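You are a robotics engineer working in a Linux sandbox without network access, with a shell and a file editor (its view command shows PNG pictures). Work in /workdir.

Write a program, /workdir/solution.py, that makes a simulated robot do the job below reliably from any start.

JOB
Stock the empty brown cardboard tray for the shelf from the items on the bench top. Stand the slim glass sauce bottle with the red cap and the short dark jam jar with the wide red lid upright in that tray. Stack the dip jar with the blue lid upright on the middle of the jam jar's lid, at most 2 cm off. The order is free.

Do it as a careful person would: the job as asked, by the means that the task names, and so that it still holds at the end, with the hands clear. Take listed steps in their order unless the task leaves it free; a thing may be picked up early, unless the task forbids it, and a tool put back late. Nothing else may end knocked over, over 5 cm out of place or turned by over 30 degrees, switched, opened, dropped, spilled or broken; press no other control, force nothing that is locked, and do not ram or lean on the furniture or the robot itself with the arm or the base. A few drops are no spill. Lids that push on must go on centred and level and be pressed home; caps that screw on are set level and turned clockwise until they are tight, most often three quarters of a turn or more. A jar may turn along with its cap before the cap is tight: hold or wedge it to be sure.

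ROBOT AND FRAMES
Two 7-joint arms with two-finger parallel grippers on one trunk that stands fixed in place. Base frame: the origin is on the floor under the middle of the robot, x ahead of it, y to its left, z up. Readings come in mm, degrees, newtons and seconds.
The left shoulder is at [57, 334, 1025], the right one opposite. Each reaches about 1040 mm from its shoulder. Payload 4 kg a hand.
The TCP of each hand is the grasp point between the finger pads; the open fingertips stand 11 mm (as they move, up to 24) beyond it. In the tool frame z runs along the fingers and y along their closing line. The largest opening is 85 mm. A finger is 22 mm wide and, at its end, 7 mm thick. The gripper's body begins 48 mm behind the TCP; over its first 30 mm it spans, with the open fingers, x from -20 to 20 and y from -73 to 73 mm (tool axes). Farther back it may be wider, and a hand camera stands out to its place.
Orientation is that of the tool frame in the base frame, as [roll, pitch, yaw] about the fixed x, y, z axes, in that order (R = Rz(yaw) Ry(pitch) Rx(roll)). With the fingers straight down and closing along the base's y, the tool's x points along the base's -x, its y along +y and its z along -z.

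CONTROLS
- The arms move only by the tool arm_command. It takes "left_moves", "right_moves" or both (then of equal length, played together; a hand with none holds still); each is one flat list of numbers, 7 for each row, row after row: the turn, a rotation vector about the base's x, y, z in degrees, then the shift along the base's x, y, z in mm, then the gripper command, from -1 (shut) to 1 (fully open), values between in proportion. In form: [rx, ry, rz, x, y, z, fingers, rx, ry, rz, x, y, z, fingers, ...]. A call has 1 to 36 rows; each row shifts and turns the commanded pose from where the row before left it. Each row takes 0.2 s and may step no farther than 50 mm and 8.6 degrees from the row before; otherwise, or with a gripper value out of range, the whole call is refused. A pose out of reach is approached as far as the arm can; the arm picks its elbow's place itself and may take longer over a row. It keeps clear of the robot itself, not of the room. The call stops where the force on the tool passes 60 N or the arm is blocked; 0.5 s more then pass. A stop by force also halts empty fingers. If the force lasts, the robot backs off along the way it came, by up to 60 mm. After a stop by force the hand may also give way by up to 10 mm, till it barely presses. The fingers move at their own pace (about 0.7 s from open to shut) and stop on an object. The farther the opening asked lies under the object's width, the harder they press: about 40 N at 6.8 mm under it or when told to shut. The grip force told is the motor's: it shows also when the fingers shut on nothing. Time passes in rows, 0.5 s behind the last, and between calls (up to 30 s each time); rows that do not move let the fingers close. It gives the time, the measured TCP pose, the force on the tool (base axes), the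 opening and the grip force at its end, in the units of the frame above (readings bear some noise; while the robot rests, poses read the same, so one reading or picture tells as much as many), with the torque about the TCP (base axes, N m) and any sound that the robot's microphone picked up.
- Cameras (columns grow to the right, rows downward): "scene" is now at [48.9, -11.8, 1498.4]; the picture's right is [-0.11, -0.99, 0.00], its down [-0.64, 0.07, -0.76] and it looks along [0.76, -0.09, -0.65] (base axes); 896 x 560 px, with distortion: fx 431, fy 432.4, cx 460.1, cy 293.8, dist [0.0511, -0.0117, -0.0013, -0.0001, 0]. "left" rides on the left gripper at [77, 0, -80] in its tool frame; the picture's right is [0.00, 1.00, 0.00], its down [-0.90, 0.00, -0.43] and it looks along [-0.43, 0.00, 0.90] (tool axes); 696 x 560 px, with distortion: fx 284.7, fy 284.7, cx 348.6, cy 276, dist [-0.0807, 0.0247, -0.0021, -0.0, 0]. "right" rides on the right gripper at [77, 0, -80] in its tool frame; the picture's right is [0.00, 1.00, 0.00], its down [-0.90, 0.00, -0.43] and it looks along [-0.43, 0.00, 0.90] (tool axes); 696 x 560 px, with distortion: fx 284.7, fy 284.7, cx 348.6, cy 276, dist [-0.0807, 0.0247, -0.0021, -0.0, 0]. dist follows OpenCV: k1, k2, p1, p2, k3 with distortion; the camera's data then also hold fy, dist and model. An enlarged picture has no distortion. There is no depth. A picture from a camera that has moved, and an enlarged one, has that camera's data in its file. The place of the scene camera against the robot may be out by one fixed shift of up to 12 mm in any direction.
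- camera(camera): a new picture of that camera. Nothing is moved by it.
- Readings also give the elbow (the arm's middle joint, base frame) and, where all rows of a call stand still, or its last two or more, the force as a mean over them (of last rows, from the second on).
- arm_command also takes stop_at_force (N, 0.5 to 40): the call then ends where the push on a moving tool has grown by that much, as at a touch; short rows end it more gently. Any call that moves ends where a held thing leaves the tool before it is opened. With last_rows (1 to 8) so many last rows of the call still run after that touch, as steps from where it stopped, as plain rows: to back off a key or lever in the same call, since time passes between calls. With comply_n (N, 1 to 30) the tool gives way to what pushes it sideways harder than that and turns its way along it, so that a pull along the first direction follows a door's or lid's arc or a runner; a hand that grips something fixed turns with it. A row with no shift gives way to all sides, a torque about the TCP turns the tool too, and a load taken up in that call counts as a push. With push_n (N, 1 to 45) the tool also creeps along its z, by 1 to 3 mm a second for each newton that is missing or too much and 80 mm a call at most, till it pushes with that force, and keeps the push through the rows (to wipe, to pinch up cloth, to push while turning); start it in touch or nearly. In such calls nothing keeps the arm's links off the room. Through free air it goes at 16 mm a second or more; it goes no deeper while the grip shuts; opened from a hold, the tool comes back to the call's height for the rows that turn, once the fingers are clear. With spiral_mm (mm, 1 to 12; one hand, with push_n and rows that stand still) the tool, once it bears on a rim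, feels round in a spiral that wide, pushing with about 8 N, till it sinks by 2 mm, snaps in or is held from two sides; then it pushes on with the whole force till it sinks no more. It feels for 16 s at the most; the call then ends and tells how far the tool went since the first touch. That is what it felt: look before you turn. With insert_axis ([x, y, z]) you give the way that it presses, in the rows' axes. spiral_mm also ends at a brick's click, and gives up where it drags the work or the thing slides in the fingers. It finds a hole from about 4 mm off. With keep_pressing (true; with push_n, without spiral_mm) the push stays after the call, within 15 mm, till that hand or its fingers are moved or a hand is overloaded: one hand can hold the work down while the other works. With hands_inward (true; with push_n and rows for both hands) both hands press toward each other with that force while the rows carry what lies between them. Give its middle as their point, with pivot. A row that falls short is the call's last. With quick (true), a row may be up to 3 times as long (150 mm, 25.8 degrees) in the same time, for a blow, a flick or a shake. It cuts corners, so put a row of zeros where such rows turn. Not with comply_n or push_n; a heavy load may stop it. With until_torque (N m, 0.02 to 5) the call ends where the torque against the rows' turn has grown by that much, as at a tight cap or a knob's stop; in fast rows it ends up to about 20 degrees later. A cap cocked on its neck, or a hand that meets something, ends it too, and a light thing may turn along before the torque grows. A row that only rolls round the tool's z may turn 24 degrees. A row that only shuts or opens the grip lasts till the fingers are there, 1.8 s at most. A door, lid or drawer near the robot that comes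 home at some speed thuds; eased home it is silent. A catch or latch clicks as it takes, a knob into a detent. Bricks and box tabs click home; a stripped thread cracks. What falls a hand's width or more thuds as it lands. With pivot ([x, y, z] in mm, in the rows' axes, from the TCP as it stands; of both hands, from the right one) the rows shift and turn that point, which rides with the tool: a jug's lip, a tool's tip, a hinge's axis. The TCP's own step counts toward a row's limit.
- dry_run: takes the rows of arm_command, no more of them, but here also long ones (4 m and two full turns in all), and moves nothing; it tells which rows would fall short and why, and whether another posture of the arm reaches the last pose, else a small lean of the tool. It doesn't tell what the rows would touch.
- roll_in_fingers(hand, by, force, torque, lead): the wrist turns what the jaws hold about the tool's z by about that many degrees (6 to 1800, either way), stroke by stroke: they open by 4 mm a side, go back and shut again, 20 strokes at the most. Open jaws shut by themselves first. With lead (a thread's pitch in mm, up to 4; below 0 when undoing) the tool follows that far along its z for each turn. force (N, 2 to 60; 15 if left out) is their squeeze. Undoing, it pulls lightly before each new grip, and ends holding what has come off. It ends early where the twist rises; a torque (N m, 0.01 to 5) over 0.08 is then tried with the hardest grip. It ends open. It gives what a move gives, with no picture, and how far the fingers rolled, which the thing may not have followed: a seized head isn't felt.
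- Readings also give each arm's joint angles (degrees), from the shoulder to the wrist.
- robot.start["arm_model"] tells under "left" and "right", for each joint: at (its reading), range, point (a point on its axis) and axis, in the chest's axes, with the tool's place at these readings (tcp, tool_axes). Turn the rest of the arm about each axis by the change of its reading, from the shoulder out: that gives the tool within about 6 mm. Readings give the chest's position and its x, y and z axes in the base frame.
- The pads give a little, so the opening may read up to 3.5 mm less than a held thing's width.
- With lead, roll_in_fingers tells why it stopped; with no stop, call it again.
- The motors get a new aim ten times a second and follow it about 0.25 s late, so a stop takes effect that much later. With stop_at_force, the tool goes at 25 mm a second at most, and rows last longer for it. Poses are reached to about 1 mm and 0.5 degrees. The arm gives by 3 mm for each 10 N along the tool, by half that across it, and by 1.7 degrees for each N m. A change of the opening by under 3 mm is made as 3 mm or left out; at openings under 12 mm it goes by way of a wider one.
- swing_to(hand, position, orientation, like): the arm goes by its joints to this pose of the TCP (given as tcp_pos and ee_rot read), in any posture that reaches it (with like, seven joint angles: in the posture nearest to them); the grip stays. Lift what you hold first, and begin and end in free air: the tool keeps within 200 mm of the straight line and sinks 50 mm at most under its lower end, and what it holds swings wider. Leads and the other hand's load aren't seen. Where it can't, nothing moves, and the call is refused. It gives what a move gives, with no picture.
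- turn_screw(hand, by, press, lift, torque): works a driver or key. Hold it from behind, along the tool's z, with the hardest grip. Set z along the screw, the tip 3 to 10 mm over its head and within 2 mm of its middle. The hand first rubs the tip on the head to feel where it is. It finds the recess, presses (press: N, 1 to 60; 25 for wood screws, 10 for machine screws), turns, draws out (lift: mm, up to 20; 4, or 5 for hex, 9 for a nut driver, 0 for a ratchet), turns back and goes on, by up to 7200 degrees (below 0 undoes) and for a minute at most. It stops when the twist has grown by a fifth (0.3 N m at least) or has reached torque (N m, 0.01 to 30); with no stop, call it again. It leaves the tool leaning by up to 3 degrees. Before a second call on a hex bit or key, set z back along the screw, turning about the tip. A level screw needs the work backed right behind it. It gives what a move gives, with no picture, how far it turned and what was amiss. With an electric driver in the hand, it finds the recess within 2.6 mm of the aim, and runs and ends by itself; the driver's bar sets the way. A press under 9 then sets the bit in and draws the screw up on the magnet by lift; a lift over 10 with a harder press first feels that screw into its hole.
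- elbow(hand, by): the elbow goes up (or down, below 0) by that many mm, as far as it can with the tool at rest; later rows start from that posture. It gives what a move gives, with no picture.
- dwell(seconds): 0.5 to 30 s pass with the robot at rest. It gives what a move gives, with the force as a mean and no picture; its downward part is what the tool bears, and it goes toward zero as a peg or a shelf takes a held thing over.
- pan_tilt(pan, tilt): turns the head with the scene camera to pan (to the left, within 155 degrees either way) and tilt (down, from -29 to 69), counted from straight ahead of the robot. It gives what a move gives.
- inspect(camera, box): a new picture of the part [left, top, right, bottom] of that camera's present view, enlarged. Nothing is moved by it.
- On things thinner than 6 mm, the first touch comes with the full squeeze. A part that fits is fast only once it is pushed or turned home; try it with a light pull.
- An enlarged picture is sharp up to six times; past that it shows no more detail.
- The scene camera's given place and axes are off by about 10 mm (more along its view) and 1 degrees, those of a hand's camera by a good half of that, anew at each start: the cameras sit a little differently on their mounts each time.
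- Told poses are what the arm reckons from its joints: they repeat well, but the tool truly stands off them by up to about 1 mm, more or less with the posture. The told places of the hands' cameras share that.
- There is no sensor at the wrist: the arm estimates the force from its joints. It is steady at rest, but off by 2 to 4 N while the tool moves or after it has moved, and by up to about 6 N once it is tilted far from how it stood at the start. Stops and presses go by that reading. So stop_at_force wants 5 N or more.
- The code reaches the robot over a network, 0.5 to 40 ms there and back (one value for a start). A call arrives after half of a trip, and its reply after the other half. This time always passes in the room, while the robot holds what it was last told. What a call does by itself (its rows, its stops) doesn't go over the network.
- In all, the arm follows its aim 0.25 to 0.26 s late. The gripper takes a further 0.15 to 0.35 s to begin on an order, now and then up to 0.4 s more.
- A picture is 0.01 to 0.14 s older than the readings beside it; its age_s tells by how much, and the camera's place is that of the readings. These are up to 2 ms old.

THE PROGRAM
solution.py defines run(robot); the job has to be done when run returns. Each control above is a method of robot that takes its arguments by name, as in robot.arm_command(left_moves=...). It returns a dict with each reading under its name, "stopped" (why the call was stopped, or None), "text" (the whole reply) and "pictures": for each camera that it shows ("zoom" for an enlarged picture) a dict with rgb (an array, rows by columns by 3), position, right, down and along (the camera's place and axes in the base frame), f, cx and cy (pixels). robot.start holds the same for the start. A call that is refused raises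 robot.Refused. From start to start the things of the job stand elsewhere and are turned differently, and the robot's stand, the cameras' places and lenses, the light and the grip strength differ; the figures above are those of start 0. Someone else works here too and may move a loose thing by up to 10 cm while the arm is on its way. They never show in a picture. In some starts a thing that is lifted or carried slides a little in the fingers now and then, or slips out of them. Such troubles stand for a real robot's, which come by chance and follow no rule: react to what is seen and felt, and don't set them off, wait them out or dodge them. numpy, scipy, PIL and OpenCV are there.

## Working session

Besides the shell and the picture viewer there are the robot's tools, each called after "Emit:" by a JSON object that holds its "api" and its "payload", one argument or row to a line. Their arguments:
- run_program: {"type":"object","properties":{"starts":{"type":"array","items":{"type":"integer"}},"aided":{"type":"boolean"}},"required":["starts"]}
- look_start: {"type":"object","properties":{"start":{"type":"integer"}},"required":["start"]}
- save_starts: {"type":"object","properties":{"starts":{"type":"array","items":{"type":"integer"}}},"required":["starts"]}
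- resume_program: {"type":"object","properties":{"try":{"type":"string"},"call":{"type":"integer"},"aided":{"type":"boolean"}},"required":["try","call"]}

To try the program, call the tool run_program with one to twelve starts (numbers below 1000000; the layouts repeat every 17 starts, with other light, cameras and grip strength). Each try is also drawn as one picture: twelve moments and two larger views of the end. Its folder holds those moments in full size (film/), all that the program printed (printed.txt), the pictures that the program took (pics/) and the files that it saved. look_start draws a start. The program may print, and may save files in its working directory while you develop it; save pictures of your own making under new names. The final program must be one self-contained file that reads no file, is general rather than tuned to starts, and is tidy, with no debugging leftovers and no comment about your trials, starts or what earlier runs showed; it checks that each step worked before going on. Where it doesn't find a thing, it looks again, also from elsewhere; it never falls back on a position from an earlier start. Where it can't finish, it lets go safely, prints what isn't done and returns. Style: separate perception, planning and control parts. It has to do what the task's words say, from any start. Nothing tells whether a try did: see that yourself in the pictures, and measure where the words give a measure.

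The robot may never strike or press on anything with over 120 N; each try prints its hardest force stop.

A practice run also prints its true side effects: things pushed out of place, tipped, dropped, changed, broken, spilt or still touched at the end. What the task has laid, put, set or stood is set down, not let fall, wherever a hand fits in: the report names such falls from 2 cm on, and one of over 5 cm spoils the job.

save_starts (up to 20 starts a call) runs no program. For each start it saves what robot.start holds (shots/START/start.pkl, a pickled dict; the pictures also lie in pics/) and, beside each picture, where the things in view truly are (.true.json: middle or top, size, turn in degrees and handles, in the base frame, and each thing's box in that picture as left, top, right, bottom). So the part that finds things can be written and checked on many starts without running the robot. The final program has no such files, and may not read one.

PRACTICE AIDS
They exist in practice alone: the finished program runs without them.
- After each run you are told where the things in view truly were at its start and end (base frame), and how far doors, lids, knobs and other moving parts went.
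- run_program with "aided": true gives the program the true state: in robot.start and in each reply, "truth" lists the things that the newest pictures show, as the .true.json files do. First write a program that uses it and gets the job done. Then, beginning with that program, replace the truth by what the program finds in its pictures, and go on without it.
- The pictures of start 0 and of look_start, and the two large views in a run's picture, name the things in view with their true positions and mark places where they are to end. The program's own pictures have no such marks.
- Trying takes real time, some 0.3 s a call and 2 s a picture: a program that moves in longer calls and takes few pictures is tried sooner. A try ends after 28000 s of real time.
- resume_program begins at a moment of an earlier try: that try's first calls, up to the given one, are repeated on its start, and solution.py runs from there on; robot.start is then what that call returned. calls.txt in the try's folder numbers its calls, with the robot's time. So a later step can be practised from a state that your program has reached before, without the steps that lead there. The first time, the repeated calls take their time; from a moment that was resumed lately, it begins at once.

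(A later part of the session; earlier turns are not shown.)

```bash
cd /workdir/runs && ls 011_start115 && for s in 115 116 117; do echo == $s; cat 011_start$s/printed.txt | head -30; done; cut -c1-230 011_start115/log.txt | grep -v "   cal" | head -150
```

```text
calls.txt
film
film.png
log.txt
pics
printed.txt
rec.pkl
solution.py
== 115
Looking again: the right arm stopped short: the held thing left the tool.
Looking again: the right arm stopped short: the held thing left the tool.
Looking again: the left arm stopped short: the held thing left the tool.
Looking again: the right arm stopped short: the held thing left the tool.
Done: bottle and jam jar stand in the tray, the dip jar 2 mm off the lid's middle.
== 116
Looking again: the right arm stopped short: the held thing left the tool.
Looking again: the right arm stopped short: the held thing left the tool.
Looking again: the left arm stopped short: the held thing left the tool.
Looking again: no hand can take the jam jar to its place.
Looking again: no hand can take the jam jar to its place.
Looking again: no hand can take the jam jar to its place.
Looking again: no hand can take the jam jar to its place.
Looking again: no hand can take the jam jar to its place.
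Looking again: no hand can take the jam jar to its place.
Looking again: no hand can take the jam jar to its place.
Looking again: no hand can take the jam jar to its place.
Looking again: no hand can take the jam jar to its place.
Looking again: no hand can take the jam jar to its place.
Looking again: no hand can take the jam jar to its place.
Looking again: no hand can take the jam jar to its place.
Looking again: no hand can take the jam jar to its place.
Looking again: no hand can take the jam jar to its place.
Not done: the jam jar is not upright in the tray; the dip jar is not stacked on the jam jar in the tray.
== 117
Looking again: the right arm stopped short: the held thing left the tool.
Looking again: the left arm stopped short: the held thing left the tool.
Looking again: no hand can take the jam jar to its place.
Looking again: no hand can take the jam jar to its place.
Looking again: no hand can take the jam jar to its place.
Looking again: no hand can take the jam jar to its place.
Looking again: no hand can take the jam jar to its place.
Looking again: no hand can take the jam jar to its place.
Looking again: no hand can take the jam jar to its place.
Looking again: no hand can take the jam jar to its place.
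Looking again: no hand can take the jam jar to its place.
Looking again: no hand can take the jam jar to its place.
Looking again: no hand can take the jam jar to its place.
Looking again: no hand can take the jam jar to its place.
Looking again: no hand can take the jam jar to its place.
Looking again: no hand can take the jam jar to its place.
Looking again: no hand can take the jam jar to its place.
Not done: the jam jar is not upright in the tray; the dip jar is not stacked on the jam jar in the tray.
   6.3 rest.swing                   l [510, 420, 1090] w85.3 g0 F-0.3   B[722, -327, 857] D[599, -462, 810] J[615, 276, 809] T[642, 21, 764]
  17.6 rest.swing                   r [510, -420, 1090] w85.3 g0 F-0.2   B[722, -327, 857] D[599, -462, 810] J[615, 276, 809] T[642, 21, 764]
       see sau[727.6, -331.3, 947.5]s9r9 jam[615.2, 273.9, 855.0]s9l9 dip[603.3, -467.2, 854.0]s9r9 ([646.0, 22.0], 91) 0.4s
  20.7 run.approach                 r [728, -330, 1040] w85.3 g0 F-1.5   B[722, -327, 857] D[599, -462, 810] J[615, 276, 809] T[642, 21, 764]
       see sau[724.7, -332.3, 947.5]r9 jam[615.2, 273.9, 855.0] dip[603.3, -467.2, 854.0]r7 ([646.0, 22.0], 91) 0.3s
  22.1 approach.calibrate_hand      r [725, -333, 1047] w85.3 g0 F-1.8   B[722, -327, 857] D[599, -462, 810] J[615, 276, 809] T[642, 21, 764]
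  24.4 approach.calibrate_hand      r [725, -332, 1048] w85.3 g0 F-1.4   B[722, -327, 857] D[599, -462, 810] J[615, 276, 809] T[642, 21, 764]
  28.5 approach.calibrate_hand      r [724, -333, 1046] w85.3 g0 F-0.4   B[722, -327, 857] D[599, -462, 810] J[615, 276, 809] T[642, 21, 764]
  30.9 approach.calibrate_hand      r [724, -332, 1048] w85.3 g0 F-0.9   B[722, -327, 857] D[599, -462, 810] J[615, 276, 809] T[642, 21, 764]
       see sau[720.9, -326.9, 947.5]s9r9 jam[613.0, 274.7, 855.0]s9l9 dip[597.9, -461.7, 854.0]r7s9 ([641.0, 20.0], 91) 0.4s
  33.0 run.approach                 r [720, -327, 996] w85.3 g0 F-1.1   B[722, -327, 857] D[599, -462, 810] J[615, 276, 809] T[642, 21, 764]
       see sau[720.7, -327.0, 947.5]s9r9 jam[613.1, 274.9, 855.0]s9l9 dip[597.9, -461.7, 854.0]r4s9 ([641.0, 19.0], 91) 0.4s
  36.1 approach.feel                r [721, -326, 948] w85.3 g0 F-0.9   B[722, -327, 857] D[599, -462, 810] J[615, 276, 809] T[642, 21, 764]
       see sau[720.3, -326.7, 947.5]s8r9 jam[613.1, 274.8, 855.0]s9l9 dip[597.9, -461.7, 854.0]s9 ([641.0, 19.0], 91) 0.3s
  38.1 take.set_fingers             r [721, -327, 947] w28.7 g23 F-1.6   B[721, -328, 857] D[599, -462, 810] J[615, 276, 809] T[642, 21, 764]
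  39.2 run.deliver                  r [721, -327, 974] w28.7 g23 F-2.1   B[721, -327, 884] D[599, -462, 810] J[615, 276, 809] T[642, 21, 764]
       hold sauce bottle slid [0.2, 0.0, -0.5] turn -0.6 foot [720.7, -326.0, 786.3]
       see jam[613.0, 274.7, 855.0]s9l9 dip[597.9, -461.7, 854.0]s9 ([641.0, 20.0], 91) 0.3s
FAULT sauce bottle 144
  42.0 run.deliver                  r [706, -210, 1004] w38.9 g0 F-1.4   B[705, -211, 857] D[599, -462, 810] J[615, 276, 809] T[642, 21, 764]
SETBACK the right arm stopped short: the held thing left the tool
  43.4 give_up.set_fingers          r [706, -210, 1004] w0.0 g19 F-1.2   B[705, -211, 857] D[599, -462, 810] J[615, 276, 809] T[642, 21, 764]
SETBACK the sauce bottle slipped out of the fingers
  45.2 withdraw.set_fingers         r [706, -210, 1004] w85.3 g0 F-1.3   B[705, -211, 857] D[599, -462, 810] J[615, 276, 809] T[642, 21, 764]
  46.6 rest.rise                    r [706, -210, 1040] w85.3 g0 F-2.5   B[705, -211, 857] D[599, -462, 810] J[615, 276, 809] T[642, 21, 764]
  49.0 withdraw.rest                r [510, -420, 1091] w85.3 g0 F-1.8   B[705, -211, 857] D[599, -462, 810] J[615, 276, 809] T[642, 21, 764]
       see sau[705.6, -210.5, 947.5]r9s9 jam[613.0, 274.8, 855.0]s9l9 dip[597.9, -462.9, 854.0]s9r9 ([644.0, 23.0], 90) 0.5s
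  52.3 run.approach                 r [706, -210, 1040] w85.3 g0 F-1.0   B[705, -211, 857] D[599, -462, 810] J[615, 276, 809] T[642, 21, 764]
       see sau[704.3, -211.2, 947.5]s9r9 jam[613.4, 274.7, 855.0]s9l9 dip[597.9, -462.9, 854.0]s9 ([644.0, 19.0], 90) 0.4s
  54.1 run.approach                 r [704, -212, 997] w85.3 g0 F0.3   B[705, -211, 857] D[599, -462, 810] J[615, 276, 809] T[642, 21, 764]
       see sau[704.0, -210.7, 947.5]s9r9 jam[613.3, 274.8, 855.0]s9l9 dip[597.9, -462.9, 854.0]s9 ([643.0, 20.0], 90) 0.4s
  57.4 approach.feel                r [704, -211, 946] w85.3 g0 F-1.4   B[705, -211, 857] D[599, -462, 810] J[615, 276, 809] T[642, 21, 764]
       see sau[703.6, -210.8, 947.5]s7r9 jam[613.4, 274.7, 855.0]s9l9 dip[597.9, -462.9, 854.0]s9 ([643.0, 20.0], 91) 0.4s
  60.2 take.set_fingers             r [704, -210, 947] w28.7 g23 F-1.3   B[705, -211, 857] D[599, -462, 810] J[615, 276, 809] T[642, 21, 764]
  61.2 run.deliver                  r [704, -210, 972] w28.7 g23 F-3.6   B[706, -211, 882] D[599, -462, 810] J[615, 276, 809] T[642, 21, 764]
       hold sauce bottle slid [0.4, 0.1, -0.4] turn -0.9 foot [703.7, -210.1, 785.2]
       see jam[613.3, 274.7, 855.0]s9l9 dip[597.9, -462.9, 854.0]s9 ([643.0, 20.0], 90) 0.3s
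FAULT sauce bottle 175
  64.3 run.deliver                  r [689, -70, 1038] w38.9 g0 F-1.4   B[692, -80, 861] D[599, -462, 810] J[615, 276, 809] T[642, 21, 764]
SETBACK the right arm stopped short: the held thing left the tool
  65.6 give_up.set_fingers          r [689, -70, 1038] w0.0 g19 F-1.4   B[692, -80, 861] D[599, -462, 810] J[615, 276, 809] T[642, 21, 764]
SETBACK the sauce bottle slipped out of the fingers
  67.5 withdraw.set_fingers         r [689, -70, 1038] w85.3 g0 F-1.4   B[692, -80, 861] D[599, -462, 810] J[615, 276, 809] T[642, 21, 764]
  70.1 withdraw.rest                r [510, -420, 1090] w85.3 g0 F-1.2   B[692, -80, 861] D[599, -462, 810] J[615, 276, 809] T[642, 21, 764]
       see sau[694.4, -77.9, 951.5]r9l7s9 jam[613.5, 274.8, 855.0]s9l9 dip[598.1, -463.3, 854.0]s9r9 ([644.0, 22.0], 90) 0.5s
  74.1 run.approach                 l [613, 276, 1041] w85.3 g0 F0.8   B[692, -80, 861] D[599, -462, 810] J[615, 276, 809] T[642, 21, 764]
       see sau[694.4, -77.9, 951.5] jam[615.3, 275.4, 855.0]l9 dip[598.1, -463.3, 854.0] ([642.0, 18.0], 91) 0.1s
  75.8 approach.calibrate_hand      l [615, 275, 950] w85.3 g0 F1.0   B[692, -80, 861] D[599, -462, 810] J[615, 276, 809] T[642, 21, 764]
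  78.9 approach.calibrate_hand      l [616, 274, 952] w85.3 g0 F1.7   B[692, -80, 861] D[599, -462, 810] J[615, 276, 809] T[642, 21, 764]
  82.8 approach.calibrate_hand      l [615, 276, 951] w85.3 g0 F0.5   B[692, -80, 861] D[599, -462, 810] J[615, 276, 809] T[642, 21, 764]
  85.2 approach.calibrate_hand      l [616, 275, 951] w85.3 g0 F0.3   B[692, -80, 861] D[599, -462, 810] J[615, 276, 809] T[642, 21, 764]
       see sau[692.4, -79.0, 951.5]r9s9 jam[612.7, 274.5, 855.0]s9l9 dip[598.1, -463.9, 854.0]s9r9 ([642.0, 21.0], 91) 0.4s
  87.3 run.approach                 l [612, 275, 901] w85.3 g0 F-1.0   B[692, -80, 861] D[599, -462, 810] J[615, 276, 809] T[642, 21, 764]
       see sau[692.3, -79.1, 951.5]r9s9 jam[612.7, 274.4, 855.0]s9l9 dip[598.1, -463.8, 854.0]s9r9 ([643.0, 21.0], 90) 0.5s
  91.5 approach.feel                l [612, 274, 830] w85.3 g0 F1.7   B[692, -80, 861] D[599, -462, 810] J[615, 276, 809] T[642, 21, 764]
       see sau[692.1, -79.3, 951.5]r9s9 jam[613.1, 273.9, 855.0]l8 dip[598.0, -463.8, 854.0]s9r9 ([642.0, 21.0], 91) 0.5s
  93.7 take.set_fingers             l [613, 274, 830] w68.7 g23 F2.6   B[692, -80, 861] D[599, -462, 810] J[615, 276, 809] T[642, 21, 764]
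  94.8 run.deliver                  l [612, 274, 857] w68.7 g23 F-1.9   B[692, -80, 861] D[599, -462, 810] J[615, 276, 836] T[642, 21, 764]
       hold jam jar slid [0.1, -0.0, 0.2] turn 0.0 foot [613.0, 274.0, 786.8]
       see sau[692.3, -79.1, 951.5]r9s9 dip[598.1, -463.8, 854.0]s9r9 ([643.0, 21.0], 91) 0.4s
FAULT jam jar 220
  98.3 run.deliver                  l [627, 56, 921] w79.2 g0 F0.7  ['heard: thud'] B[692, -80, 861] D[599, -462, 810] J[630, 86, 813] T[642, 21, 764]
SETBACK the left arm stopped short: the held thing left the tool
 100.1 give_up.set_fingers          l [627, 56, 921] w0.0 g19 F0.6   B[692, -80, 861] D[599, -462, 810] J[630, 86, 813] T[642, 21, 764]
SETBACK the jam jar slipped out of the fingers
 101.8 withdraw.set_fingers         l [627, 56, 921] w85.3 g0 F0.5   B[692, -80, 861] D[599, -462, 810] J[630, 86, 813] T[642, 21, 764]
 103.5 rest.rise                    l [626, 56, 1041] w84.7 g0 F1.0   B[692, -80, 861] D[599, -462, 810] J[630, 86, 813] T[642, 21, 764]
 106.0 withdraw.rest                l [510, 420, 1090] w85.3 g0 F0.5   B[692, -80, 861] D[599, -462, 810] J[630, 86, 813] T[642, 21, 764]
       see sau[692.1, -79.6, 951.5]l8r9s9 jam[628.1, 83.5, 859.0]r9s9l9 dip[598.0, -464.1, 854.0]s9r9 ([641.0, 20.0], 91) 0.5s
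 110.5 run.approach                 l [628, 84, 1041] w85.3 g0 F0.9   B[692, -80, 861] D[599, -462, 810] J[630, 86, 813] T[642, 21, 764]
       see sau[691.1, -80.1, 951.5]r9s9l9 jam[627.1, 85.4, 859.0]s9l9r9 dip[598.0, -463.8, 854.0]s9r9 ([640.0, 21.0], 91) 0.5s
 112.8 run.approach                 l [627, 85, 904] w85.3 g0 F0.5   B[692, -80, 861] D[599, -462, 810] J[630, 86, 813] T[642, 21, 764]
       see sau[691.1, -80.1, 951.5]r9s9 jam[627.1, 85.1, 859.0]r8s9l9 dip[598.0, -463.9, 854.0]s9r9 ([640.0, 21.0], 91) 0.4s
 117.1 approach.feel                l [627, 86, 834] w84.7 g0 F2.3   B[692, -80, 861] D[599, -462, 810] J[630, 86, 813] T[642, 21, 764]
       see sau[691.1, -80.1, 951.5]r9s9 jam[627.0, 84.3, 859.0]l8 dip[597.8, -463.7, 854.0]s9r9 ([642.0, 22.0], 91) 0.5s
 120.1 take.set_fingers             l [627, 85, 834] w68.7 g23 F0.1   B[692, -80, 861] D[599, -462, 810] J[630, 85, 813] T[642, 21, 764]
 121.3 run.deliver                  l [627, 85, 890] w68.7 g23 F-3.6   B[692, -80, 861] D[599, -462, 810] J[629, 85, 869] T[642, 21, 764]
       hold jam jar slid [0.3, -0.2, 0.0] turn -0.6 foot [626.9, 84.0, 820.4]
       see sau[691.1, -80.1, 951.5]r9s9 dip[597.9, -463.8, 854.0]s9r9 ([641.0, 21.0], 91) 0.4s
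 123.3 run.deliver                  l [631, 57, 891] w68.7 g23 F-1.0   B[692, -80, 861] D[599, -462, 810] J[633, 58, 870] T[642, 21, 764]
       hold jam jar slid [0.4, -0.2, -0.0] turn 1.8 foot [631.6, 57.0, 820.6]
       see sau[691.1, -80.1, 951.5]r9s9 dip[598.0, -463.8, 854.0]s9r9 ([641.0, 21.0], 91) 0.5s
 126.4 set_down.feel                l [631, 57, 844] w68.7 g23 F-0.7   B[692, -80, 861] D[599, -462, 810] J[634, 58, 823] T[642, 21, 764]
 128.7 set_down.feel                l [632, 57, 834] w68.7 g23 F1.9 STOP stopped in row 8 (left hand): the force on the tool changed by as much as was asked; the commanded p  B[692, -80, 861] D[599, -462, 810] J[634, 57, 813] T[64
       hold jam jar slid [0.1, -0.1, 0.1] turn -0.6 foot [632.0, 56.6, 764.2]
 129.9 set_down.set_fingers         l [632, 57, 834] w85.3 g0 F1.8   B[692, -80, 861] D[599, -462, 810] J[634, 57, 813] T[642, 21, 764]
 131.8 set_down.back_off            l [631, 57, 916] w85.3 g0 F-1.6   B[692, -80, 861] D[599, -462, 810] J[634, 57, 813] T[642, 21, 764]
       see sau[691.1, -80.1, 951.5] jam[631.4, 56.6, 859.0]l9 dip[598.0, -463.8, 854.0] ([639.0, 20.0], 91) 0.2s
 133.8 rest.rise                    l [631, 57, 1040] w85.3 g0 F-2.8   B[692, -80, 861] D[599, -462, 810] J[634, 57, 813] T[642, 21, 764]
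 136.5 withdraw.rest                l [511, 420, 1089] w85.3 g0 F0.4   B[692, -80, 861] D[599, -462, 810] J[634, 57, 813] T[642, 21, 764]
       see sau[691.1, -80.1, 951.5]r9l7s9 jam[631.4, 56.6, 859.0]r9s9l9 dip[597.9, -463.9, 854.0]s9r9 ([640.0, 20.0], 91) 0.5s
 139.6 run.approach                 r [598, -464, 1041] w85.3 g0 F-0.6   B[692, -80, 861] D[599, -462, 810] J[634, 57, 813] T[642, 21, 764]
       see sau[691.1, -80.1, 951.5]l7s9 jam[631.4, 56.6, 859.0]s9l9 dip[597.6, -462.9, 854.0]s9r9 ([640.0, 19.0], 91) 0.5s
 142.1 run.approach                 r [597, -464, 902] w85.3 g0 F-1.7   B[692, -80, 861] D[599, -462, 810] J[634, 57, 813] T[642, 21, 764]
       see sau[691.1, -80.1, 951.5]l7s9 jam[631.4, 56.6, 859.0]s9l9 dip[597.9, -461.8, 854.0]s9r9 ([640.0, 19.0], 91) 0.5s
 146.3 approach.feel                r [598, -462, 832] w85.3 g0 F-0.9   B[692, -80, 861] D[599, -462, 810] J[634, 57, 813] T[642, 21, 764]
       see sau[691.1, -80.1, 951.5]l7s9 jam[631.4, 56.6, 859.0]s9l9 dip[597.2, -461.8, 854.0]r9 ([640.0, 19.0], 91) 0.4s
 148.7 take.set_fingers             r [598, -461, 832] w62.3 g23 F-1.2   B[692, -80, 861] D[599, -462, 810] J[634, 57, 813] T[642, 21, 764]
 149.8 run.deliver                  r [598, -461, 858] w62.3 g23 F-2.9   B[692, -80, 861] D[599, -462, 836] J[634, 57, 813] T[642, 21, 764]
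       hold dip jar slid [-0.2, 0.1, -0.2] turn -0.2 foot [597.3, -461.3, 786.3]
       see sau[691.1, -80.1, 951.5]l7s9 jam[631.4, 56.6, 859.0]s9l9 ([640.0, 19.0], 91) 0.4s
FAULT dip jar 193
 153.2 run.deliver                  r [552, -270, 887] w72.8 g0 F-1.7   B[692, -80, 861] D[565, -317, 810] J[634, 57, 813] T[642, 21, 764]
SETBACK the right arm stopped short: the held thing left the tool
 154.7 give_up.set_fingers          r [552, -270, 887] w0.0 g17 F-0.6   B[692, -80, 861] D[565, -305, 814]/13 J[634, 57, 813] T[642, 21, 764]
SETBACK the dip jar slipped out of the fingers
 156.6 withdraw.set_fingers         r [552, -269, 887] w85.3 g0 F-1.9   B[692, -80, 861] D[565, -319, 810] J[634, 57, 813] T[642, 21, 764]
 158.6 rest.rise                    r [552, -270, 1040] w85.3 g0 F-1.4   B[692, -80, 861] D[565, -319, 810] J[634, 57, 813] T[642, 21, 764]
 160.7 withdraw.rest                r [510, -419, 1090] w85.3 g0 F-1.5   B[692, -80, 861] D[565, -319, 810] J[634, 57, 813] T[642, 21, 764]
       see sau[691.1, -80.1, 951.5]r8l7s9 jam[631.4, 56.6, 859.0]r9s9l9 dip[563.7, -320.4, 854.0]r9s9 ([640.0, 20.0], 91) 0.5s
 164.1 run.approach                 r [564, -321, 1040] w85.3 g0 F-0.3   B[692, -80, 861] D[565, -319, 810] J[634, 57, 813] T[642, 21, 764]
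       see sau[691.1, -80.1, 951.5]r6l7s9 jam[631.4, 56.6, 859.0]s9l9 dip[564.3, -319.7, 854.0]s9r9 ([640.0, 19.0], 91) 0.6s
 166.5 run.approach                 r [564, -320, 902] w85.3 g0 F-0.4   B[692, -80, 861] D[565, -319, 810] J[634, 57, 813] T[642, 21, 764]
       see sau[691.1, -80.1, 951.5]l7s9 jam[631.4, 56.6, 859.0]l9s9 dip[564.2, -319.2, 854.0]s9r9 ([640.0, 19.0], 91) 0.4s
 170.6 approach.feel                r [564, -319, 832] w85.3 g0 F-2.0   B[692, -80, 861] D[565, -319, 810] J[634, 57, 813] T[642, 21, 764]
       see sau[691.1, -80.1, 951.5]l7s9 jam[631.4, 56.6, 859.0]s9l9 dip[563.6, -318.8, 854.0]r9 ([640.0, 19.0], 91) 0.5s
 173.0 take.set_fingers             r [564, -318, 832] w62.1 g23 F-2.0   B[692, -80, 861] D[565, -319, 810] J[634, 57, 813] T[642, 21, 764]
 174.2 run.deliver                  r [565, -318, 858] w62.1 g22 F-3.0   B[692, -80, 861] D[566, -318, 836] J[634, 57, 813] T[642, 21, 764]
       hold dip jar slid [-0.2, -0.0, -0.2] turn -0.1 foot [563.6, -318.2, 785.7]
       see sau[691.1, -80.1, 951.5]l7s9 jam[631.4, 56.6, 859.0]s9l9 ([640.0, 19.0], 91) 0.4s
 176.6 run.deliver                  r [568, -219, 859] w62.1 g23 F-0.8   B[692, -80, 861] D[569, -220, 836] J[634, 57, 813] T[642, 21, 764]
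       hold dip jar slid [-0.1, -0.0, -0.0] turn -0.1 foot [567.2, -219.4, 786.4]
       see sau[691.1, -80.1, 951.5]l7s9 jam[631.4, 56.6, 859.0]s9l9 ([640.0, 19.0], 91) 0.5s
 180.6 run.deliver                  r [632, 57, 953] w62.1 g23 F-1.8   B[692, -80, 861] D[633, 57, 931] J[634, 57, 813] T[642, 21, 764]
       hold dip jar slid [-0.1, -0.1, -0.1] turn -0.3 foot [631.2, 56.1, 880.7]
       see sau[691.1, -80.1, 951.5]l4s9 jam[631.4, 56.6, 859.0]s5l6 ([640.0, 19.0], 91) 0.4s
 182.2 set_down.feel                r [632, 56, 947] w62.1 g23 F-1.9   B[692, -80, 861] D[633, 57, 925] J[634, 57, 813] T[642, 21, 764]
 184.6 set_down.feel                r [633, 57, 938] w62.1 g22 F-1.0 STOP stopped in row 9 (right hand): the force on the tool changed by as much as was asked; the commanded   B[692, -80, 861] D[634, 58, 915] J[634, 57, 813] T[642
       hold dip jar slid [-0.1, -0.1, 0.1] turn -0.5 foot [631.8, 56.8, 865.5]
 186.0 set_down.set_fingers         r [632, 57, 938] w85.3 g0 F-1.9   B[692, -80, 861] D[634, 57, 915] J[634, 57, 813] T[642, 21, 764]
 187.9 set_down.back_off            r [632, 58, 1019] w85.3 g0 F-1.7   B[692, -80, 861] D[634, 57, 915] J[634, 57, 813] T[642, 21, 764]
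       see sau[691.1, -80.1, 951.5]r8 jam[631.4, 56.6, 859.0] dip[632.4, 56.6, 959.0]r9 ([641.0, 19.0], 91) 0.3s
 189.4 rest.rise                    r [632, 57, 1040] w85.3 g0 F-0.8   B[692, -80, 861] D[634, 57, 915] J[634, 57, 813] T[642, 21, 764]
 192.7 withdraw.rest                r [510, -420, 1090] w85.3 g0 F-1.4   B[692, -80, 861] D[634, 57, 915] J[634, 57, 813] T[642, 21, 764]
       see sau[691.1, -80.1, 951.5]r9l7s9 jam[631.4, 56.6, 859.0]s4l4r4 dip[632.4, 56.6, 959.0]r4s9l9 ([641.0, 20.0], 91) 0.7s
 196.9 run.approach                 r [691, -80, 1040] w85.3 g0 F-0.6   B[692, -80, 861] D[634, 57, 915] J[634, 57, 813] T[642, 21, 764]
       see sau[691.1, -80.7, 951.5]l8s9r9 jam[631.4, 56.6, 859.0]s4l4 dip[632.4, 56.6, 959.0]l9s9r9 ([641.0, 19.0], 91) 0.6s
 198.8 run.approach                 r [691, -81, 1001] w85.3 g0 F-0.8   B[692, -80, 861] D[634, 57, 915] J[634, 57, 813] T[642, 21, 764]
       see sau[691.1, -80.1, 951.5]l7s9r9 jam[631.4, 56.6, 859.0]s4l4r5 dip[632.4, 56.6, 959.0]r7s9l9 ([641.0, 19.0], 91) 0.5s
 202.2 approach.feel                r [691, -80, 951] w85.3 g0 F-1.2   B[692, -80, 861] D[634, 57, 915] J[634, 57, 813] T[642, 21, 764]
       see sau[691.1, -79.7, 951.5]l4s7r9 jam[631.4, 56.6, 859.0]s4l4r6 dip[632.4, 56.6, 959.0]s9l9 ([641.0, 19.0], 91) 0.5s
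 204.5 take.set_fingers             r [691, -80, 951] w28.7 g23 F-1.0   B[692, -80, 861] D[634, 57, 915] J[634, 57, 813] T[642, 21, 764]
 205.8 run.deliver                  r [691, -80, 1008] w28.7 g23 F-2.8   B[692, -80, 918] D[634, 57, 915] J[634, 57, 813] T[642, 21, 764]
       hold sauce bottle slid [-0.3, -0.1, -0.3] turn -0.4 foot [690.4, -80.3, 820.5]
       see jam[631.4, 56.6, 859.0]s4l4r5 dip[632.4, 56.6, 959.0]l9r9s9 ([640.0, 18.0], 91) 0.3s
 207.4 run.deliver                  r [688, -71, 1009] w28.7 g23 F-2.9   B[689, -71, 919] D[634, 57, 915] J[634, 57, 813] T[642, 21, 764]
       hold sauce bottle slid [-0.4, -0.2, 0.1] turn -0.8 foot [687.2, -71.4, 821.8]
       see jam[631.4, 56.6, 859.0]s4r4l4 dip[631.9, 57.3, 959.0]l9r9s9 ([641.0, 18.0], 91) 0.4s
 210.5 set_down.feel                r [686, -70, 960] w28.7 g23 F-4.0   B[688, -70, 870] D[634, 57, 915] J[634, 57, 813] T[642, 21, 764]
 212.7 set_down.feel                r [687, -71, 951] w28.7 g23 F-1.3 STOP stopped in row 8 (right hand): the force on the tool changed by as much as was asked; the commanded   B[688, -71, 861] D[634, 57, 915] J[634, 57, 813] T[64
```

```bash
cd /workdir/runs && grep -n -B14 -A12 "jam jar slipped" 011_start110/log.txt | cut -c1-260 | head -90; echo; echo ======112; grep -n -B8 -A6 "doesn't show" 011_start112/log.txt | cut -c1-240 | head -70
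```

```text
61-  91.2 approach.calibrate_hand      l [706, 172, 951] w85.3 g0 F-0.9   B[730, -143, 861] D[690, -455, 810] J[703, 173, 809] T[708, -48, 764]
62-  95.1 approach.calibrate_hand      l [706, 171, 952] w85.3 g0 F0.4   B[730, -143, 861] D[690, -455, 810] J[703, 173, 809] T[708, -48, 764]
63-  97.7 approach.calibrate_hand      l [706, 173, 950] w85.3 g0 F0.5   B[730, -143, 861] D[690, -455, 810] J[703, 173, 809] T[708, -48, 764]
64-       cal True {'s': [6.4, 0.8, -13.8, 0.6, 0.1, 0.7], 'l': [-0.6, 0.5, -12.8, -0.3, 0.3, -0.1], 'r': [2.7, 3.6, 10.3, 0.0, 0.1, -0.2]}
65-       see sau[729.2, -142.9, 951.5]r8s9 jam[702.5, 173.7, 855.0]r9s9l9 dip[688.8, -454.9, 854.0]s9r9 ([709.0, -48.0], 79) 0.5s
66- 100.0 run.approach                 l [702, 173, 901] w85.3 g0 F-0.8   B[730, -143, 861] D[690, -455, 810] J[703, 173, 809] T[708, -48, 764]
67-       see sau[729.2, -142.9, 951.5]r8s9 jam[702.0, 174.1, 855.0]r8s9l9 dip[688.7, -454.9, 854.0]s9r9 ([709.0, -48.0], 79) 0.5s
68- 104.3 approach.feel                l [702, 176, 830] w85.3 g0 F0.8   B[730, -143, 861] D[690, -455, 810] J[703, 173, 809] T[708, -48, 764]
69-       see sau[729.2, -142.9, 951.5]r8s9 jam[701.6, 173.6, 855.0]r5l7 dip[688.7, -454.9, 854.0]s9r9 ([709.0, -48.0], 79) 0.5s
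70- 106.8 take.set_fingers             l [702, 175, 830] w68.3 g37 F1.6   B[730, -143, 861] D[690, -455, 810] J[704, 175, 809] T[708, -48, 764]
71- 108.9 run.deliver                  l [702, 175, 871] w12.7 g1 F-1.1 STOP stopped in row 3 (left hand): the held thing left the tool; the commanded pose is now the measured o  B[730, -143, 861] D[690, -455, 810] J[772, 163, 795]/90 T[708, -48, 764]
72-SETBACK the left arm stopped short: stopped in row 3 (left hand): the held thing left the tool; the commanded pose is now the measured one
73- 109.3 give_up.set_fingers          l [702, 175, 871] w0.0 g30 F-0.7 STOP stopped in row 1 (left hand): the held thing left the tool; the commanded pose is now the measured o  B[730, -143, 861] D[690, -455, 810] J[772, 163, 795]/90 T[708, -48, 764]
74- 110.0 give_up.set_fingers          l [702, 175, 871] w0.0 g29 F-0.6   B[730, -143, 861] D[690, -455, 810] J[772, 163, 795]/90 T[708, -48, 764]
75:SETBACK the jam jar slipped out of the fingers
76- 111.9 withdraw.set_fingers         l [702, 175, 871] w85.3 g0 F-0.7   B[730, -143, 861] D[690, -455, 810] J[772, 163, 795]/90 T[708, -48, 764]
77- 114.1 rest.rise                    l [702, 175, 1040] w85.3 g0 F-0.8   B[730, -143, 861] D[690, -455, 810] J[772, 163, 795]/90 T[708, -48, 764]
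78- 116.5 withdraw.rest                l [510, 420, 1090] w85.3 g0 F-0.2   B[730, -143, 861] D[690, -455, 810] J[772, 163, 795]/90 T[708, -48, 764]
79-       see sau[729.2, -142.9, 951.5]l4r8s9 jam[818.0, 154.0, 796.0]/89s7l7r7s7l7r7 dip[688.8, -454.9, 854.0]s9r9 ([708.0, -50.0], 79) 0.5s
80-       cal True {'s': [5.8, 1.2, -13.6, 0.7, 0.2, 0.7], 'l': [-0.6, 0.5, -12.8, -0.3, 0.3, -0.1], 'r': [2.7, 3.5, 10.2, -0.0, 0.1, -0.2]}
81-SETBACK no hand can take the jam jar to its place
82-       see sau[729.2, -142.9, 951.5]l4r8s9 jam[818.0, 154.0, 796.0]/89s7l7r7s7l7r7 dip[688.7, -454.9, 854.0]s9r9 ([708.0, -50.0], 79) 0.6s
83-       cal True {'s': [5.3, 1.5, -13.4, 0.7, 0.2, 0.7], 'l': [-0.6, 0.5, -12.8, -0.3, 0.3, -0.1], 'r': [2.7, 3.5, 10.1, -0.0, 0.1, -0.2]}
84-SETBACK no hand can take the jam jar to its place
85-       see sau[729.2, -142.9, 951.5]l4r8s9 jam[818.0, 154.0, 796.0]/89s7l7r7s7l7r7 dip[688.7, -454.9, 854.0]s9r9 ([708.0, -50.0], 79) 0.5s
86-       cal True {'s': [4.9, 1.7, -13.3, 0.7, 0.2, 0.7], 'l': [-0.7, 0.5, -12.8, -0.3, 0.3, -0.1], 'r': [2.7, 3.5, 10.1, -0.0, 0.1, -0.2]}
87-SETBACK no hand can take the jam jar to its place

======112
116- 161.4 run.approach                 r [758, -151, 1039] w85.2 g0 F-1.5   B[781, -158, 801]/79 D[749, -327, 810] J[751, 124, 813] T[751, 61, 764]
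117-       see sau[808.0, -73.0, 819.0]/79s7l7r7s7l7r7 jam[749.8, 126.0, 859.0]s9l9 dip[746.4, -325.5, 854.0]l4s9r9 ([751.0, 61.0], 90) 0.4s
118- 163.8 run.approach                 r [785, -145, 884] w85.2 g0 F-0.1   B[781, -158, 801]/79 D[749, -327, 810] J[751, 124, 813] T[751, 61, 764]
119-       see sau[808.0, -73.0, 819.0]/79s7l7r7s7l7r7 jam[749.8, 126.0, 859.0]s9l9 dip[746.4, -325.5, 854.0]s9 ([751.0, 61.0], 90) 0.4s
120- 168.3 approach.feel                r [785, -143, 804] w85.2 g0 F1.3   B[781, -158, 801]/79 D[749, -327, 810] J[751, 124, 813] T[751, 61, 764]
121-       see sau[808.0, -73.0, 819.0]/79s7l7r7s7l7r7 jam[749.8, 126.0, 859.0]s9l9 dip[746.4, -325.5, 854.0]s9 ([751.0, 61.0], 90) 0.4s
122- 170.9 take.set_fingers             r [785, -143, 804] w45.2 g43 F1.0   B[781, -158, 801]/79 D[749, -327, 810] J[751, 124, 813] T[751, 61, 764]
123- 172.9 run.deliver                  r [785, -142, 867] w46.4 g43 F-1.5   B[789, -158, 841]/46 D[749, -327, 810] J[751, 124, 813] T[751, 61, 764]
124:SETBACK the sauce bottle doesn't show in the fingers
125- 173.7 give_up.set_fingers          r [785, -142, 867] w46.4 g43 F-1.4   B[789, -158, 841]/46 D[749, -327, 810] J[751, 124, 813] T[751, 61, 764]
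126:SETBACK the sauce bottle doesn't show in the fingers
127- 177.2 give_up.feel                 r [786, -142, 820] w45.2 g39 F0.4 STOP stopped in row 14 (right hand): the force on the tool changed by as much as was asked; the commanded  B[785, -161, 802]/78 D[749, -327, 810] J[751, 124, 813] T[7
128- 178.5 withdraw.set_fingers         r [785, -142, 819] w84.8 g0 F-0.3   B[785, -161, 802]/78 D[749, -327, 810] J[751, 124, 813] T[751, 61, 764]
129- 181.2 rest.rise                    r [757, -150, 1040] w84.8 g0 F-1.7   B[785, -161, 802]/78 D[749, -327, 810] J[751, 124, 813] T[751, 61, 764]
130- 183.7 withdraw.rest                r [509, -421, 1089] w84.8 g0 F0.4   B[785, -161, 802]/78 D[749, -327, 810] J[751, 124, 813] T[751, 61, 764]
131-       see jam[749.8, 126.0, 859.0]r9s9l9 dip[746.4, -325.5, 854.0]l4s9r9 ([751.0, 62.0], 90) 0.4s
132-       cal True {'s': [9.8, -4.4, 20.8, 0.6, 0.2, 0.6], 'l': [6.7, 4.8, 4.0, 0.1, 0.3, 0.7], 'r': [4.5, -0.3, -19.7, 0.2, 0.6, 0.2]}
--
140- 197.0 run.approach                 r [760, -154, 1040] w84.8 g0 F-1.1   B[785, -161, 802]/78 D[749, -327, 810] J[751, 124, 813] T[751, 61, 764]
141-       see sau[812.0, -76.0, 821.0]/78s7l7r7s7l7r7 jam[749.6, 125.9, 859.0]s9l9 dip[746.4, -325.5, 854.0]l4s9r9 ([751.0, 61.0], 90) 0.4s
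142- 199.4 run.approach                 r [789, -146, 886] w84.8 g0 F-0.3   B[785, -161, 802]/78 D[749, -327, 810] J[751, 124, 813] T[751, 61, 764]
143-       see sau[812.0, -76.0, 821.0]/78s7l7r7s7l7r7 jam[749.6, 125.9, 859.0]s9l9 dip[746.4, -325.5, 854.0]s9 ([751.0, 62.0], 90) 0.4s
144- 203.9 approach.feel                r [790, -147, 806] w84.8 g0 F1.1   B[785, -161, 802]/78 D[749, -327, 810] J[751, 124, 813] T[751, 61, 764]
145-       see sau[812.0, -76.0, 821.0]/78s7l7r7s7l7r7 jam[749.6, 125.9, 859.0]s9l9 dip[746.4, -325.5, 854.0]s9 ([751.0, 61.0], 90) 0.4s
146- 206.2 take.set_fingers             r [789, -147, 806] w44.9 g44 F0.1   B[785, -161, 802]/78 D[749, -327, 810] J[751, 124, 813] T[751, 61, 764]
147- 208.0 run.deliver                  r [790, -146, 869] w46.4 g42 F-0.4   B[793, -162, 846]/40 D[749, -327, 810] J[751, 124, 813] T[751, 61, 764]
148:SETBACK the sauce bottle doesn't show in the fingers
149- 208.8 give_up.set_fingers          r [790, -146, 869] w46.4 g42 F-0.1   B[793, -162, 846]/40 D[749, -327, 810] J[751, 124, 813] T[751, 61, 764]
150:SETBACK the sauce bottle doesn't show in the fingers
151- 212.7 give_up.feel                 r [789, -147, 816] w45.2 g38 F1.1 STOP stopped in row 17 (right hand): the force on the tool changed by as much as was asked; the commanded  B[788, -165, 802]/78 D[749, -327, 810] J[751, 124, 813] T[7
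152- 214.2 withdraw.set_fingers         r [790, -147, 816] w84.8 g0 F-0.8   B[788, -165, 802]/78 D[749, -327, 810] J[751, 124, 813] T[751, 61, 764]
153- 216.8 rest.rise                    r [758, -155, 1041] w84.8 g0 F-1.6   B[788, -165, 802]/78 D[749, -327, 810] J[751, 124, 813] T[751, 61, 764]
154- 219.3 withdraw.rest                r [510, -420, 1090] w84.8 g0 F-0.5   B[788, -165, 802]/78 D[749, -327, 810] J[751, 124, 813] T[751, 61, 764]
155-       see jam[749.6, 125.9, 859.0]s9l9r9 dip[746.4, -325.5, 854.0]l4s9r9 ([751.0, 62.0], 90) 0.3s
156-       cal True {'s': [9.9, -4.5, 21.0, 0.6, 0.2, 0.6], 'l': [6.7, 4.8, 3.9, 0.1, 0.3, 0.7], 'r': [4.4, -0.2, -19.6, 0.2, 0.6, 0.2]}
```

```bash
cd /workdir/runs && grep -n -B10 -A3 "out of reach" 011_start113/log.txt | cut -c1-260 | head -70; echo; grep -n -B10 -A10 "left the tool" 011_start112/log.txt | grep -B12 -A10 "SETBACK the left" | cut -c1-240 | head -60
```

```text
1-   5.5 rest.swing                   l [510, 420, 1090] w85.3 g0 F0.1   B[839, -276, 857] D[648, -350, 810] J[713, 253, 809] T[613, 40, 764]
2-  16.7 rest.swing                   r [510, -421, 1090] w85.3 g0 F0.2   B[839, -276, 857] D[648, -350, 810] J[713, 253, 809] T[613, 40, 764]
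3-       see sau[835.0, -269.8, 947.5]r8s9 jam[707.7, 249.9, 855.0]r6s9l9 dip[651.0, -344.5, 854.0]r8s9 ([615.0, 44.0], 93) 0.5s
4-       cal True {'s': [6.2, -3.6, -6.0, 0.3, 0.8, -0.5], 'l': [-0.9, -0.3, -6.1, 0.0, -0.0, -0.0], 'r': [-0.8, 0.3, 0.8, -0.1, -0.1, 0.1]}
5-  20.4 run.approach                 r [835, -268, 1039] w85.3 g0 F0.7   B[839, -276, 857] D[648, -350, 810] J[713, 253, 809] T[613, 40, 764]
6-       see sau[844.7, -271.9, 947.5]r9 jam[707.7, 249.9, 855.0] dip[651.0, -344.5, 854.0] ([615.0, 44.0], 93) 0.2s
7-  21.8 approach.calibrate_hand      r [845, -272, 1047] w85.3 g0 F0.3   B[839, -276, 857] D[648, -350, 810] J[713, 253, 809] T[613, 40, 764]
8-  24.1 approach.calibrate_hand      r [845, -272, 1047] w85.3 g0 F1.5   B[839, -276, 857] D[648, -350, 810] J[713, 253, 809] T[613, 40, 764]
9:  25.7 approach.calibrate_hand      r [843, -272, 1046] w85.3 g0 F1.2  ['right hand out of reach, approached as far as the arm can: row 4 (row 4: joint 4 at its end (1 is at the shoul'] B[839, -276, 857] D[648, -350, 810] J[713, 253, 809] T[613, 40, 764]
10:SETBACK the right arm stopped short: out of reach
11-  29.1 withdraw.rest                r [510, -421, 1090] w85.3 g0 F-0.2   B[839, -276, 857] D[648, -350, 810] J[713, 253, 809] T[613, 40, 764]
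12-       see sau[844.7, -271.9, 947.5]r9s9 jam[710.9, 248.4, 855.0]r6l9s9 dip[649.7, -344.8, 854.0]r9s9 ([611.0, 38.0], 92) 0.6s
13-       cal True {'s': [6.9, -3.9, -6.8, 0.3, 0.8, -0.5], 'l': [-1.3, -0.1, -9.0, 0.1, -0.0, -0.0], 'r': [-0.4, 0.2, 1.0, -0.1, -0.0, 0.1]}
14-  32.7 run.approach                 r [844, -272, 1040] w85.3 g0 F1.0   B[839, -276, 857] D[648, -350, 810] J[713, 253, 809] T[613, 40, 764]
15-       see sau[844.6, -272.5, 947.5]r9 jam[710.9, 248.4, 855.0] dip[649.7, -344.8, 854.0] ([611.0, 38.0], 92) 0.1s
16-  34.0 approach.calibrate_hand      r [844, -272, 1047] w85.3 g0 F0.4   B[839, -276, 857] D[648, -350, 810] J[713, 253, 809] T[613, 40, 764]
17-  36.3 approach.calibrate_hand      r [844, -272, 1047] w85.3 g0 F0.5   B[839, -276, 857] D[648, -350, 810] J[713, 253, 809] T[613, 40, 764]
18:  38.2 approach.calibrate_hand      r [842, -273, 1046] w85.3 g0 F-0.1  ['right hand out of reach, approached as far as the arm can: row 4 (row 4: joint 4 at its end (1 is at the shoul'] B[839, -276, 857] D[648, -350, 810] J[713, 253, 809] T[613, 40, 764]
19:SETBACK the right arm stopped short: out of reach
20-  41.6 withdraw.rest                r [510, -420, 1090] w85.3 g0 F-0.3   B[839, -276, 857] D[648, -350, 810] J[713, 253, 809] T[613, 40, 764]
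21-       see sau[844.6, -272.5, 947.5]r9s9 jam[711.8, 247.8, 855.0]r6l9s9 dip[649.8, -345.1, 854.0]s9r9 ([611.0, 38.0], 92) 0.5s
22-       cal True {'s': [7.6, -4.3, -7.2, 0.3, 0.8, -0.4], 'l': [-1.6, 0.1, -10.6, 0.0, -0.1, -0.0], 'r': [-0.2, 0.2, 0.8, -0.1, -0.0, 0.1]}

55-       see jam[768.8, 274.9, 855.0]s9l9r9 dip[746.4, -325.5, 854.0]s9r9 ([752.0, 65.0], 90) 0.5s
--
67-  96.2 run.approach                 l [765, 266, 901] w85.2 g0 F0.6   B[781, -158, 801]/79 D[749, -327, 810] J[766, 267, 809] T[751, 61, 764]
68-       see sau[808.0, -73.0, 819.0]/79s7l7r7s7l7r7 jam[765.1, 265.9, 855.0]r8s9l9 dip[746.4, -325.5, 854.0]s9r9 ([751.0, 63.0], 90) 0.5s
69- 100.5 approach.feel                l [765, 266, 830] w85.2 g0 F-0.1   B[781, -158, 801]/79 D[749, -327, 810] J[766, 267, 809] T[751, 61, 764]
70-       see sau[808.0, -73.0, 819.0]/79s7l7r7s7l7r7 jam[765.0, 265.2, 855.0]r5l8 dip[746.4, -325.5, 854.0]s9r9 ([751.0, 63.0], 90) 0.5s
71- 103.0 take.set_fingers             l [765, 266, 830] w70.7 g43 F-0.7   B[781, -158, 801]/79 D[749, -327, 810] J[766, 266, 809] T[751, 61, 764]
72- 104.2 run.deliver                  l [765, 266, 886] w70.4 g42 F-1.8   B[781, -158, 801]/79 D[749, -327, 810] J[766, 266, 865] T[751, 61, 764]
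73-       hold jam jar slid [-0.8, 0.1, -0.3] turn 1.5 foot [764.4, 266.5, 815.8]
74-       see sau[808.0, -73.0, 819.0]/79s7l7r7s7l7r7 dip[746.4, -325.5, 854.0]s9r9 ([751.0, 62.0], 90) 0.4s
75-FAULT jam jar 226
76- 107.5 run.deliver                  l [752, 73, 922] w81.3 g0 F0.8   B[781, -158, 801]/79 D[749, -327, 810] J[754, 123, 813] T[751, 61, 764]
77:SETBACK the left arm stopped short: the held thing left the tool
78- 109.0 give_up.set_fingers          l [752, 72, 922] w0.0 g35 F-0.4   B[781, -158, 801]/79 D[749, -327, 810] J[754, 123, 813] T[751, 61, 764]
79-SETBACK the jam jar slipped out of the fingers
80- 110.8 withdraw.set_fingers         l [752, 72, 922] w85.2 g0 F-0.4   B[781, -158, 801]/79 D[749, -327, 810] J[754, 123, 813] T[751, 61, 764]
81- 112.7 rest.rise                    l [752, 73, 1040] w85.2 g0 F-1.2   B[781, -158, 801]/79 D[749, -327, 810] J[754, 123, 813] T[751, 61, 764]
82- 115.4 withdraw.rest                l [510, 419, 1090] w85.2 g0 F-0.6   B[781, -158, 801]/79 D[749, -327, 810] J[754, 123, 813] T[751, 61, 764]
83-       see sau[808.0, -73.0, 819.0]/79 jam[756.6, 125.0, 859.0]s9l9r9 dip[746.4, -325.5, 854.0]l4s9r9 ([753.0, 63.0], 90) 0.5s
84-       cal True {'s': [9.6, -4.3, 20.2, 0.6, 0.2, 0.6], 'l': [6.8, 4.7, 4.2, 0.1, 0.3, 0.4], 'r': [4.5, -0.2, -19.8, 0.2, 0.6, 0.2]}
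85- 118.6 run.survey                   l [620, 460, 1089] w85.2 g0 F0.0   B[781, -158, 801]/79 D[749, -327, 810] J[754, 123, 813] T[751, 61, 764]
86-       see sau[808.0, -73.0, 819.0]/79 jam[755.0, 121.5, 859.0]r9s9l9 dip[746.4, -325.5, 854.0]s9r9 ([751.0, 62.0], 90) 0.5s
87- 120.9 run.survey                   l [720, 300, 1090] w85.2 g0 F0.7   B[781, -158, 801]/79 D[749, -327, 810] J[754, 123, 813] T[751, 61, 764]
--
91- 126.5 survey.rest                  l [510, 421, 1090] w85.2 g0 F-0.3   B[781, -158, 801]/79 D[749, -327, 810] J[754, 123, 813] T[751, 61, 764]
92- 129.1 run.approach                 l [753, 124, 1040] w85.2 g0 F-0.1   B[781, -158, 801]/79 D[749, -327, 810] J[754, 123, 813] T[751, 61, 764]
93-       see sau[808.0, -73.0, 819.0]/79s7l7r7s7l7r7 jam[752.4, 122.8, 859.0]r9s9l9 dip[746.4, -325.5, 854.0]s9r9 ([750.0, 62.0], 90) 0.4s
94- 131.4 run.approach                 l [753, 123, 906] w85.2 g0 F0.2   B[781, -158, 801]/79 D[749, -327, 810] J[754, 123, 813] T[751, 61, 764]
95-       see sau[808.0, -73.0, 819.0]/79s7l7r7s7l7r7 jam[752.9, 122.6, 859.0]r8s9l9 dip[746.4, -325.5, 854.0]s9r9 ([750.0, 62.0], 90) 0.7s
96- 135.6 approach.feel                l [753, 123, 834] w85.2 g0 F-1.3   B[781, -158, 801]/79 D[749, -327, 810] J[754, 123, 813] T[751, 61, 764]
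97-       see sau[808.0, -73.0, 819.0]/79s7l7r7s7l7r7 jam[753.0, 122.0, 859.0]r5l8 dip[746.4, -325.5, 854.0]s9r9 ([751.0, 63.0], 90) 0.5s
98- 138.0 take.set_fingers             l [753, 123, 834] w70.4 g43 F-1.1   B[781, -158, 801]/79 D[749, -327, 810] J[754, 123, 813] T[751, 61, 764]
99-FAULT jam jar 51
100- 139.7 run.deliver                  l [752, 123, 898] w80.8 g0 F0.0   B[781, -158, 801]/79 D[749, -327, 810] J[751, 124, 813] T[751, 61, 764]
101:SETBACK the left arm stopped short: the held thing left the tool
102- 141.4 give_up.set_fingers          l [752, 123, 898] w0.0 g30 F0.0   B[781, -158, 801]/79 D[749, -327, 810] J[751, 124, 813] T[751, 61, 764]
103-SETBACK the jam jar slipped out of the fingers
104- 143.0 withdraw.set_fingers         l [752, 123, 898] w85.2 g0 F0.1   B[781, -158, 801]/79 D[749, -327, 810] J[751, 124, 813] T[751, 61, 764]
105- 144.9 rest.rise                    l [752, 123, 1040] w85.2 g0 F-0.2   B[781, -158, 801]/79 D[749, -327, 810] J[751, 124, 813] T[751, 61, 764]
106- 147.5 withdraw.rest                l [510, 420, 1091] w85.2 g0 F-0.5   B[781, -158, 801]/79 D[749, -327, 810] J[751, 124, 813] T[751, 61, 764]
107-       see sau[808.0, -73.0, 819.0]/79 jam[752.2, 126.3, 859.0]s9l9r9 dip[746.4, -325.5, 854.0]l4s9r9 ([751.0, 62.0], 90) 0.6s
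108-       cal True {'s': [9.6, -4.3, 20.6, 0.6, 0.2, 0.6], 'l': [6.7, 4.8, 4.1, 0.1, 0.3, 0.6], 'r': [4.5, -0.3, -19.8, 0.2, 0.6, 0.2]}
109- 150.7 run.survey                   l [620, 460, 1089] w85.2 g0 F-0.6   B[781, -158, 801]/79 D[749, -327, 810] J[751, 124, 813] T[751, 61, 764]
110-       see sau[808.0, -73.0, 819.0]/79 jam[751.3, 123.3, 859.0]s9l9r9 dip[746.4, -325.5, 854.0]s9r9 ([751.0, 62.0], 90) 0.6s
111- 153.3 run.survey                   l [720, 300, 1090] w85.2 g0 F-1.1   B[781, -158, 801]/79 D[749, -327, 810] J[751, 124, 813] T[751, 61, 764]
--
161- 226.3 run.survey                   l [620, 120, 1089] w85.2 g0 F-2.5   B[788, -165, 802]/78 D[749, -327, 810] J[751, 124, 813] T[751, 61, 764]
162-       see sau[815.0, -80.0, 821.0]/78s7l7r7s7l7r7 jam[749.7, 125.8, 859.0]s9l9r9 dip[746.4, -325.5, 854.0]s9l9r9 ([750.0, 62.0], 90) 0.3s
163- 229.1 survey.rest                  l [509, 420, 1091] w85.2 g0 F-0.7   B[788, -165, 802]/78 D[749, -327, 810] J[751, 124, 813] T[751, 61, 764]
164- 231.6 run.approach                 l [750, 126, 1039] w85.2 g0 F-1.3   B[788, -165, 802]/78 D[749, -327, 810] J[751, 124, 813] T[751, 61, 764]
165-       see sau[815.0, -80.0, 821.0]/78s7l7r7s7l7r7 jam[749.5, 125.2, 859.0]s9l9r9 dip[746.4, -325.5, 854.0]s9r9 ([750.0, 62.0], 90) 0.4s
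166- 233.9 run.approach                 l [749, 125, 905] w85.2 g0 F-0.6   B[788, -165, 802]/78 D[749, -327, 810] J[751, 124, 813] T[751, 61, 764]
167-       see sau[815.0, -80.0, 821.0]/78s7l7r7s7l7r7 jam[750.3, 124.3, 859.0]r8s9l9 dip[746.4, -325.5, 854.0]s9r9 ([750.0, 62.0], 90) 0.4s
168- 237.9 approach.feel                l [750, 124, 835] w85.2 g0 F-0.7   B[788, -165, 802]/78 D[749, -327, 810] J[751, 124, 813] T[751, 61, 764]
169-       see sau[815.0, -80.0, 821.0]/78s7l7r7s7l7r7 jam[750.4, 124.0, 859.0]r5l9 dip[746.4, -325.5, 854.0]s9r9 ([751.0, 63.0], 90) 0.4s
170- 240.2 take.set_fingers             l [750, 124, 835] w70.4 g44 F-1.3   B[788, -165, 802]/78 D[749, -327, 810] J[751, 124, 813] T[751, 61, 764]
171: 241.6 run.deliver                  l [751, 124, 892] w54.7 g2 F0.6 STOP stopped in row 3 (left hand): the held thing left the tool; the commanded pose is now the measured o  B[788, -165, 802]/78 D[749, -327, 810] J[751, 129, 813] T[751
172:SETBACK the left arm stopped short: stopped in row 3 (left hand): the held thing left the tool; the commanded pose is now the measured one
173- 242.8 give_up.set_fingers          l [751, 124, 892] w0.0 g36 F0.7   B[788, -165, 802]/78 D[749, -327, 810] J[751, 129, 813] T[751, 61, 764]
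174-SETBACK the jam jar slipped out of the fingers
```

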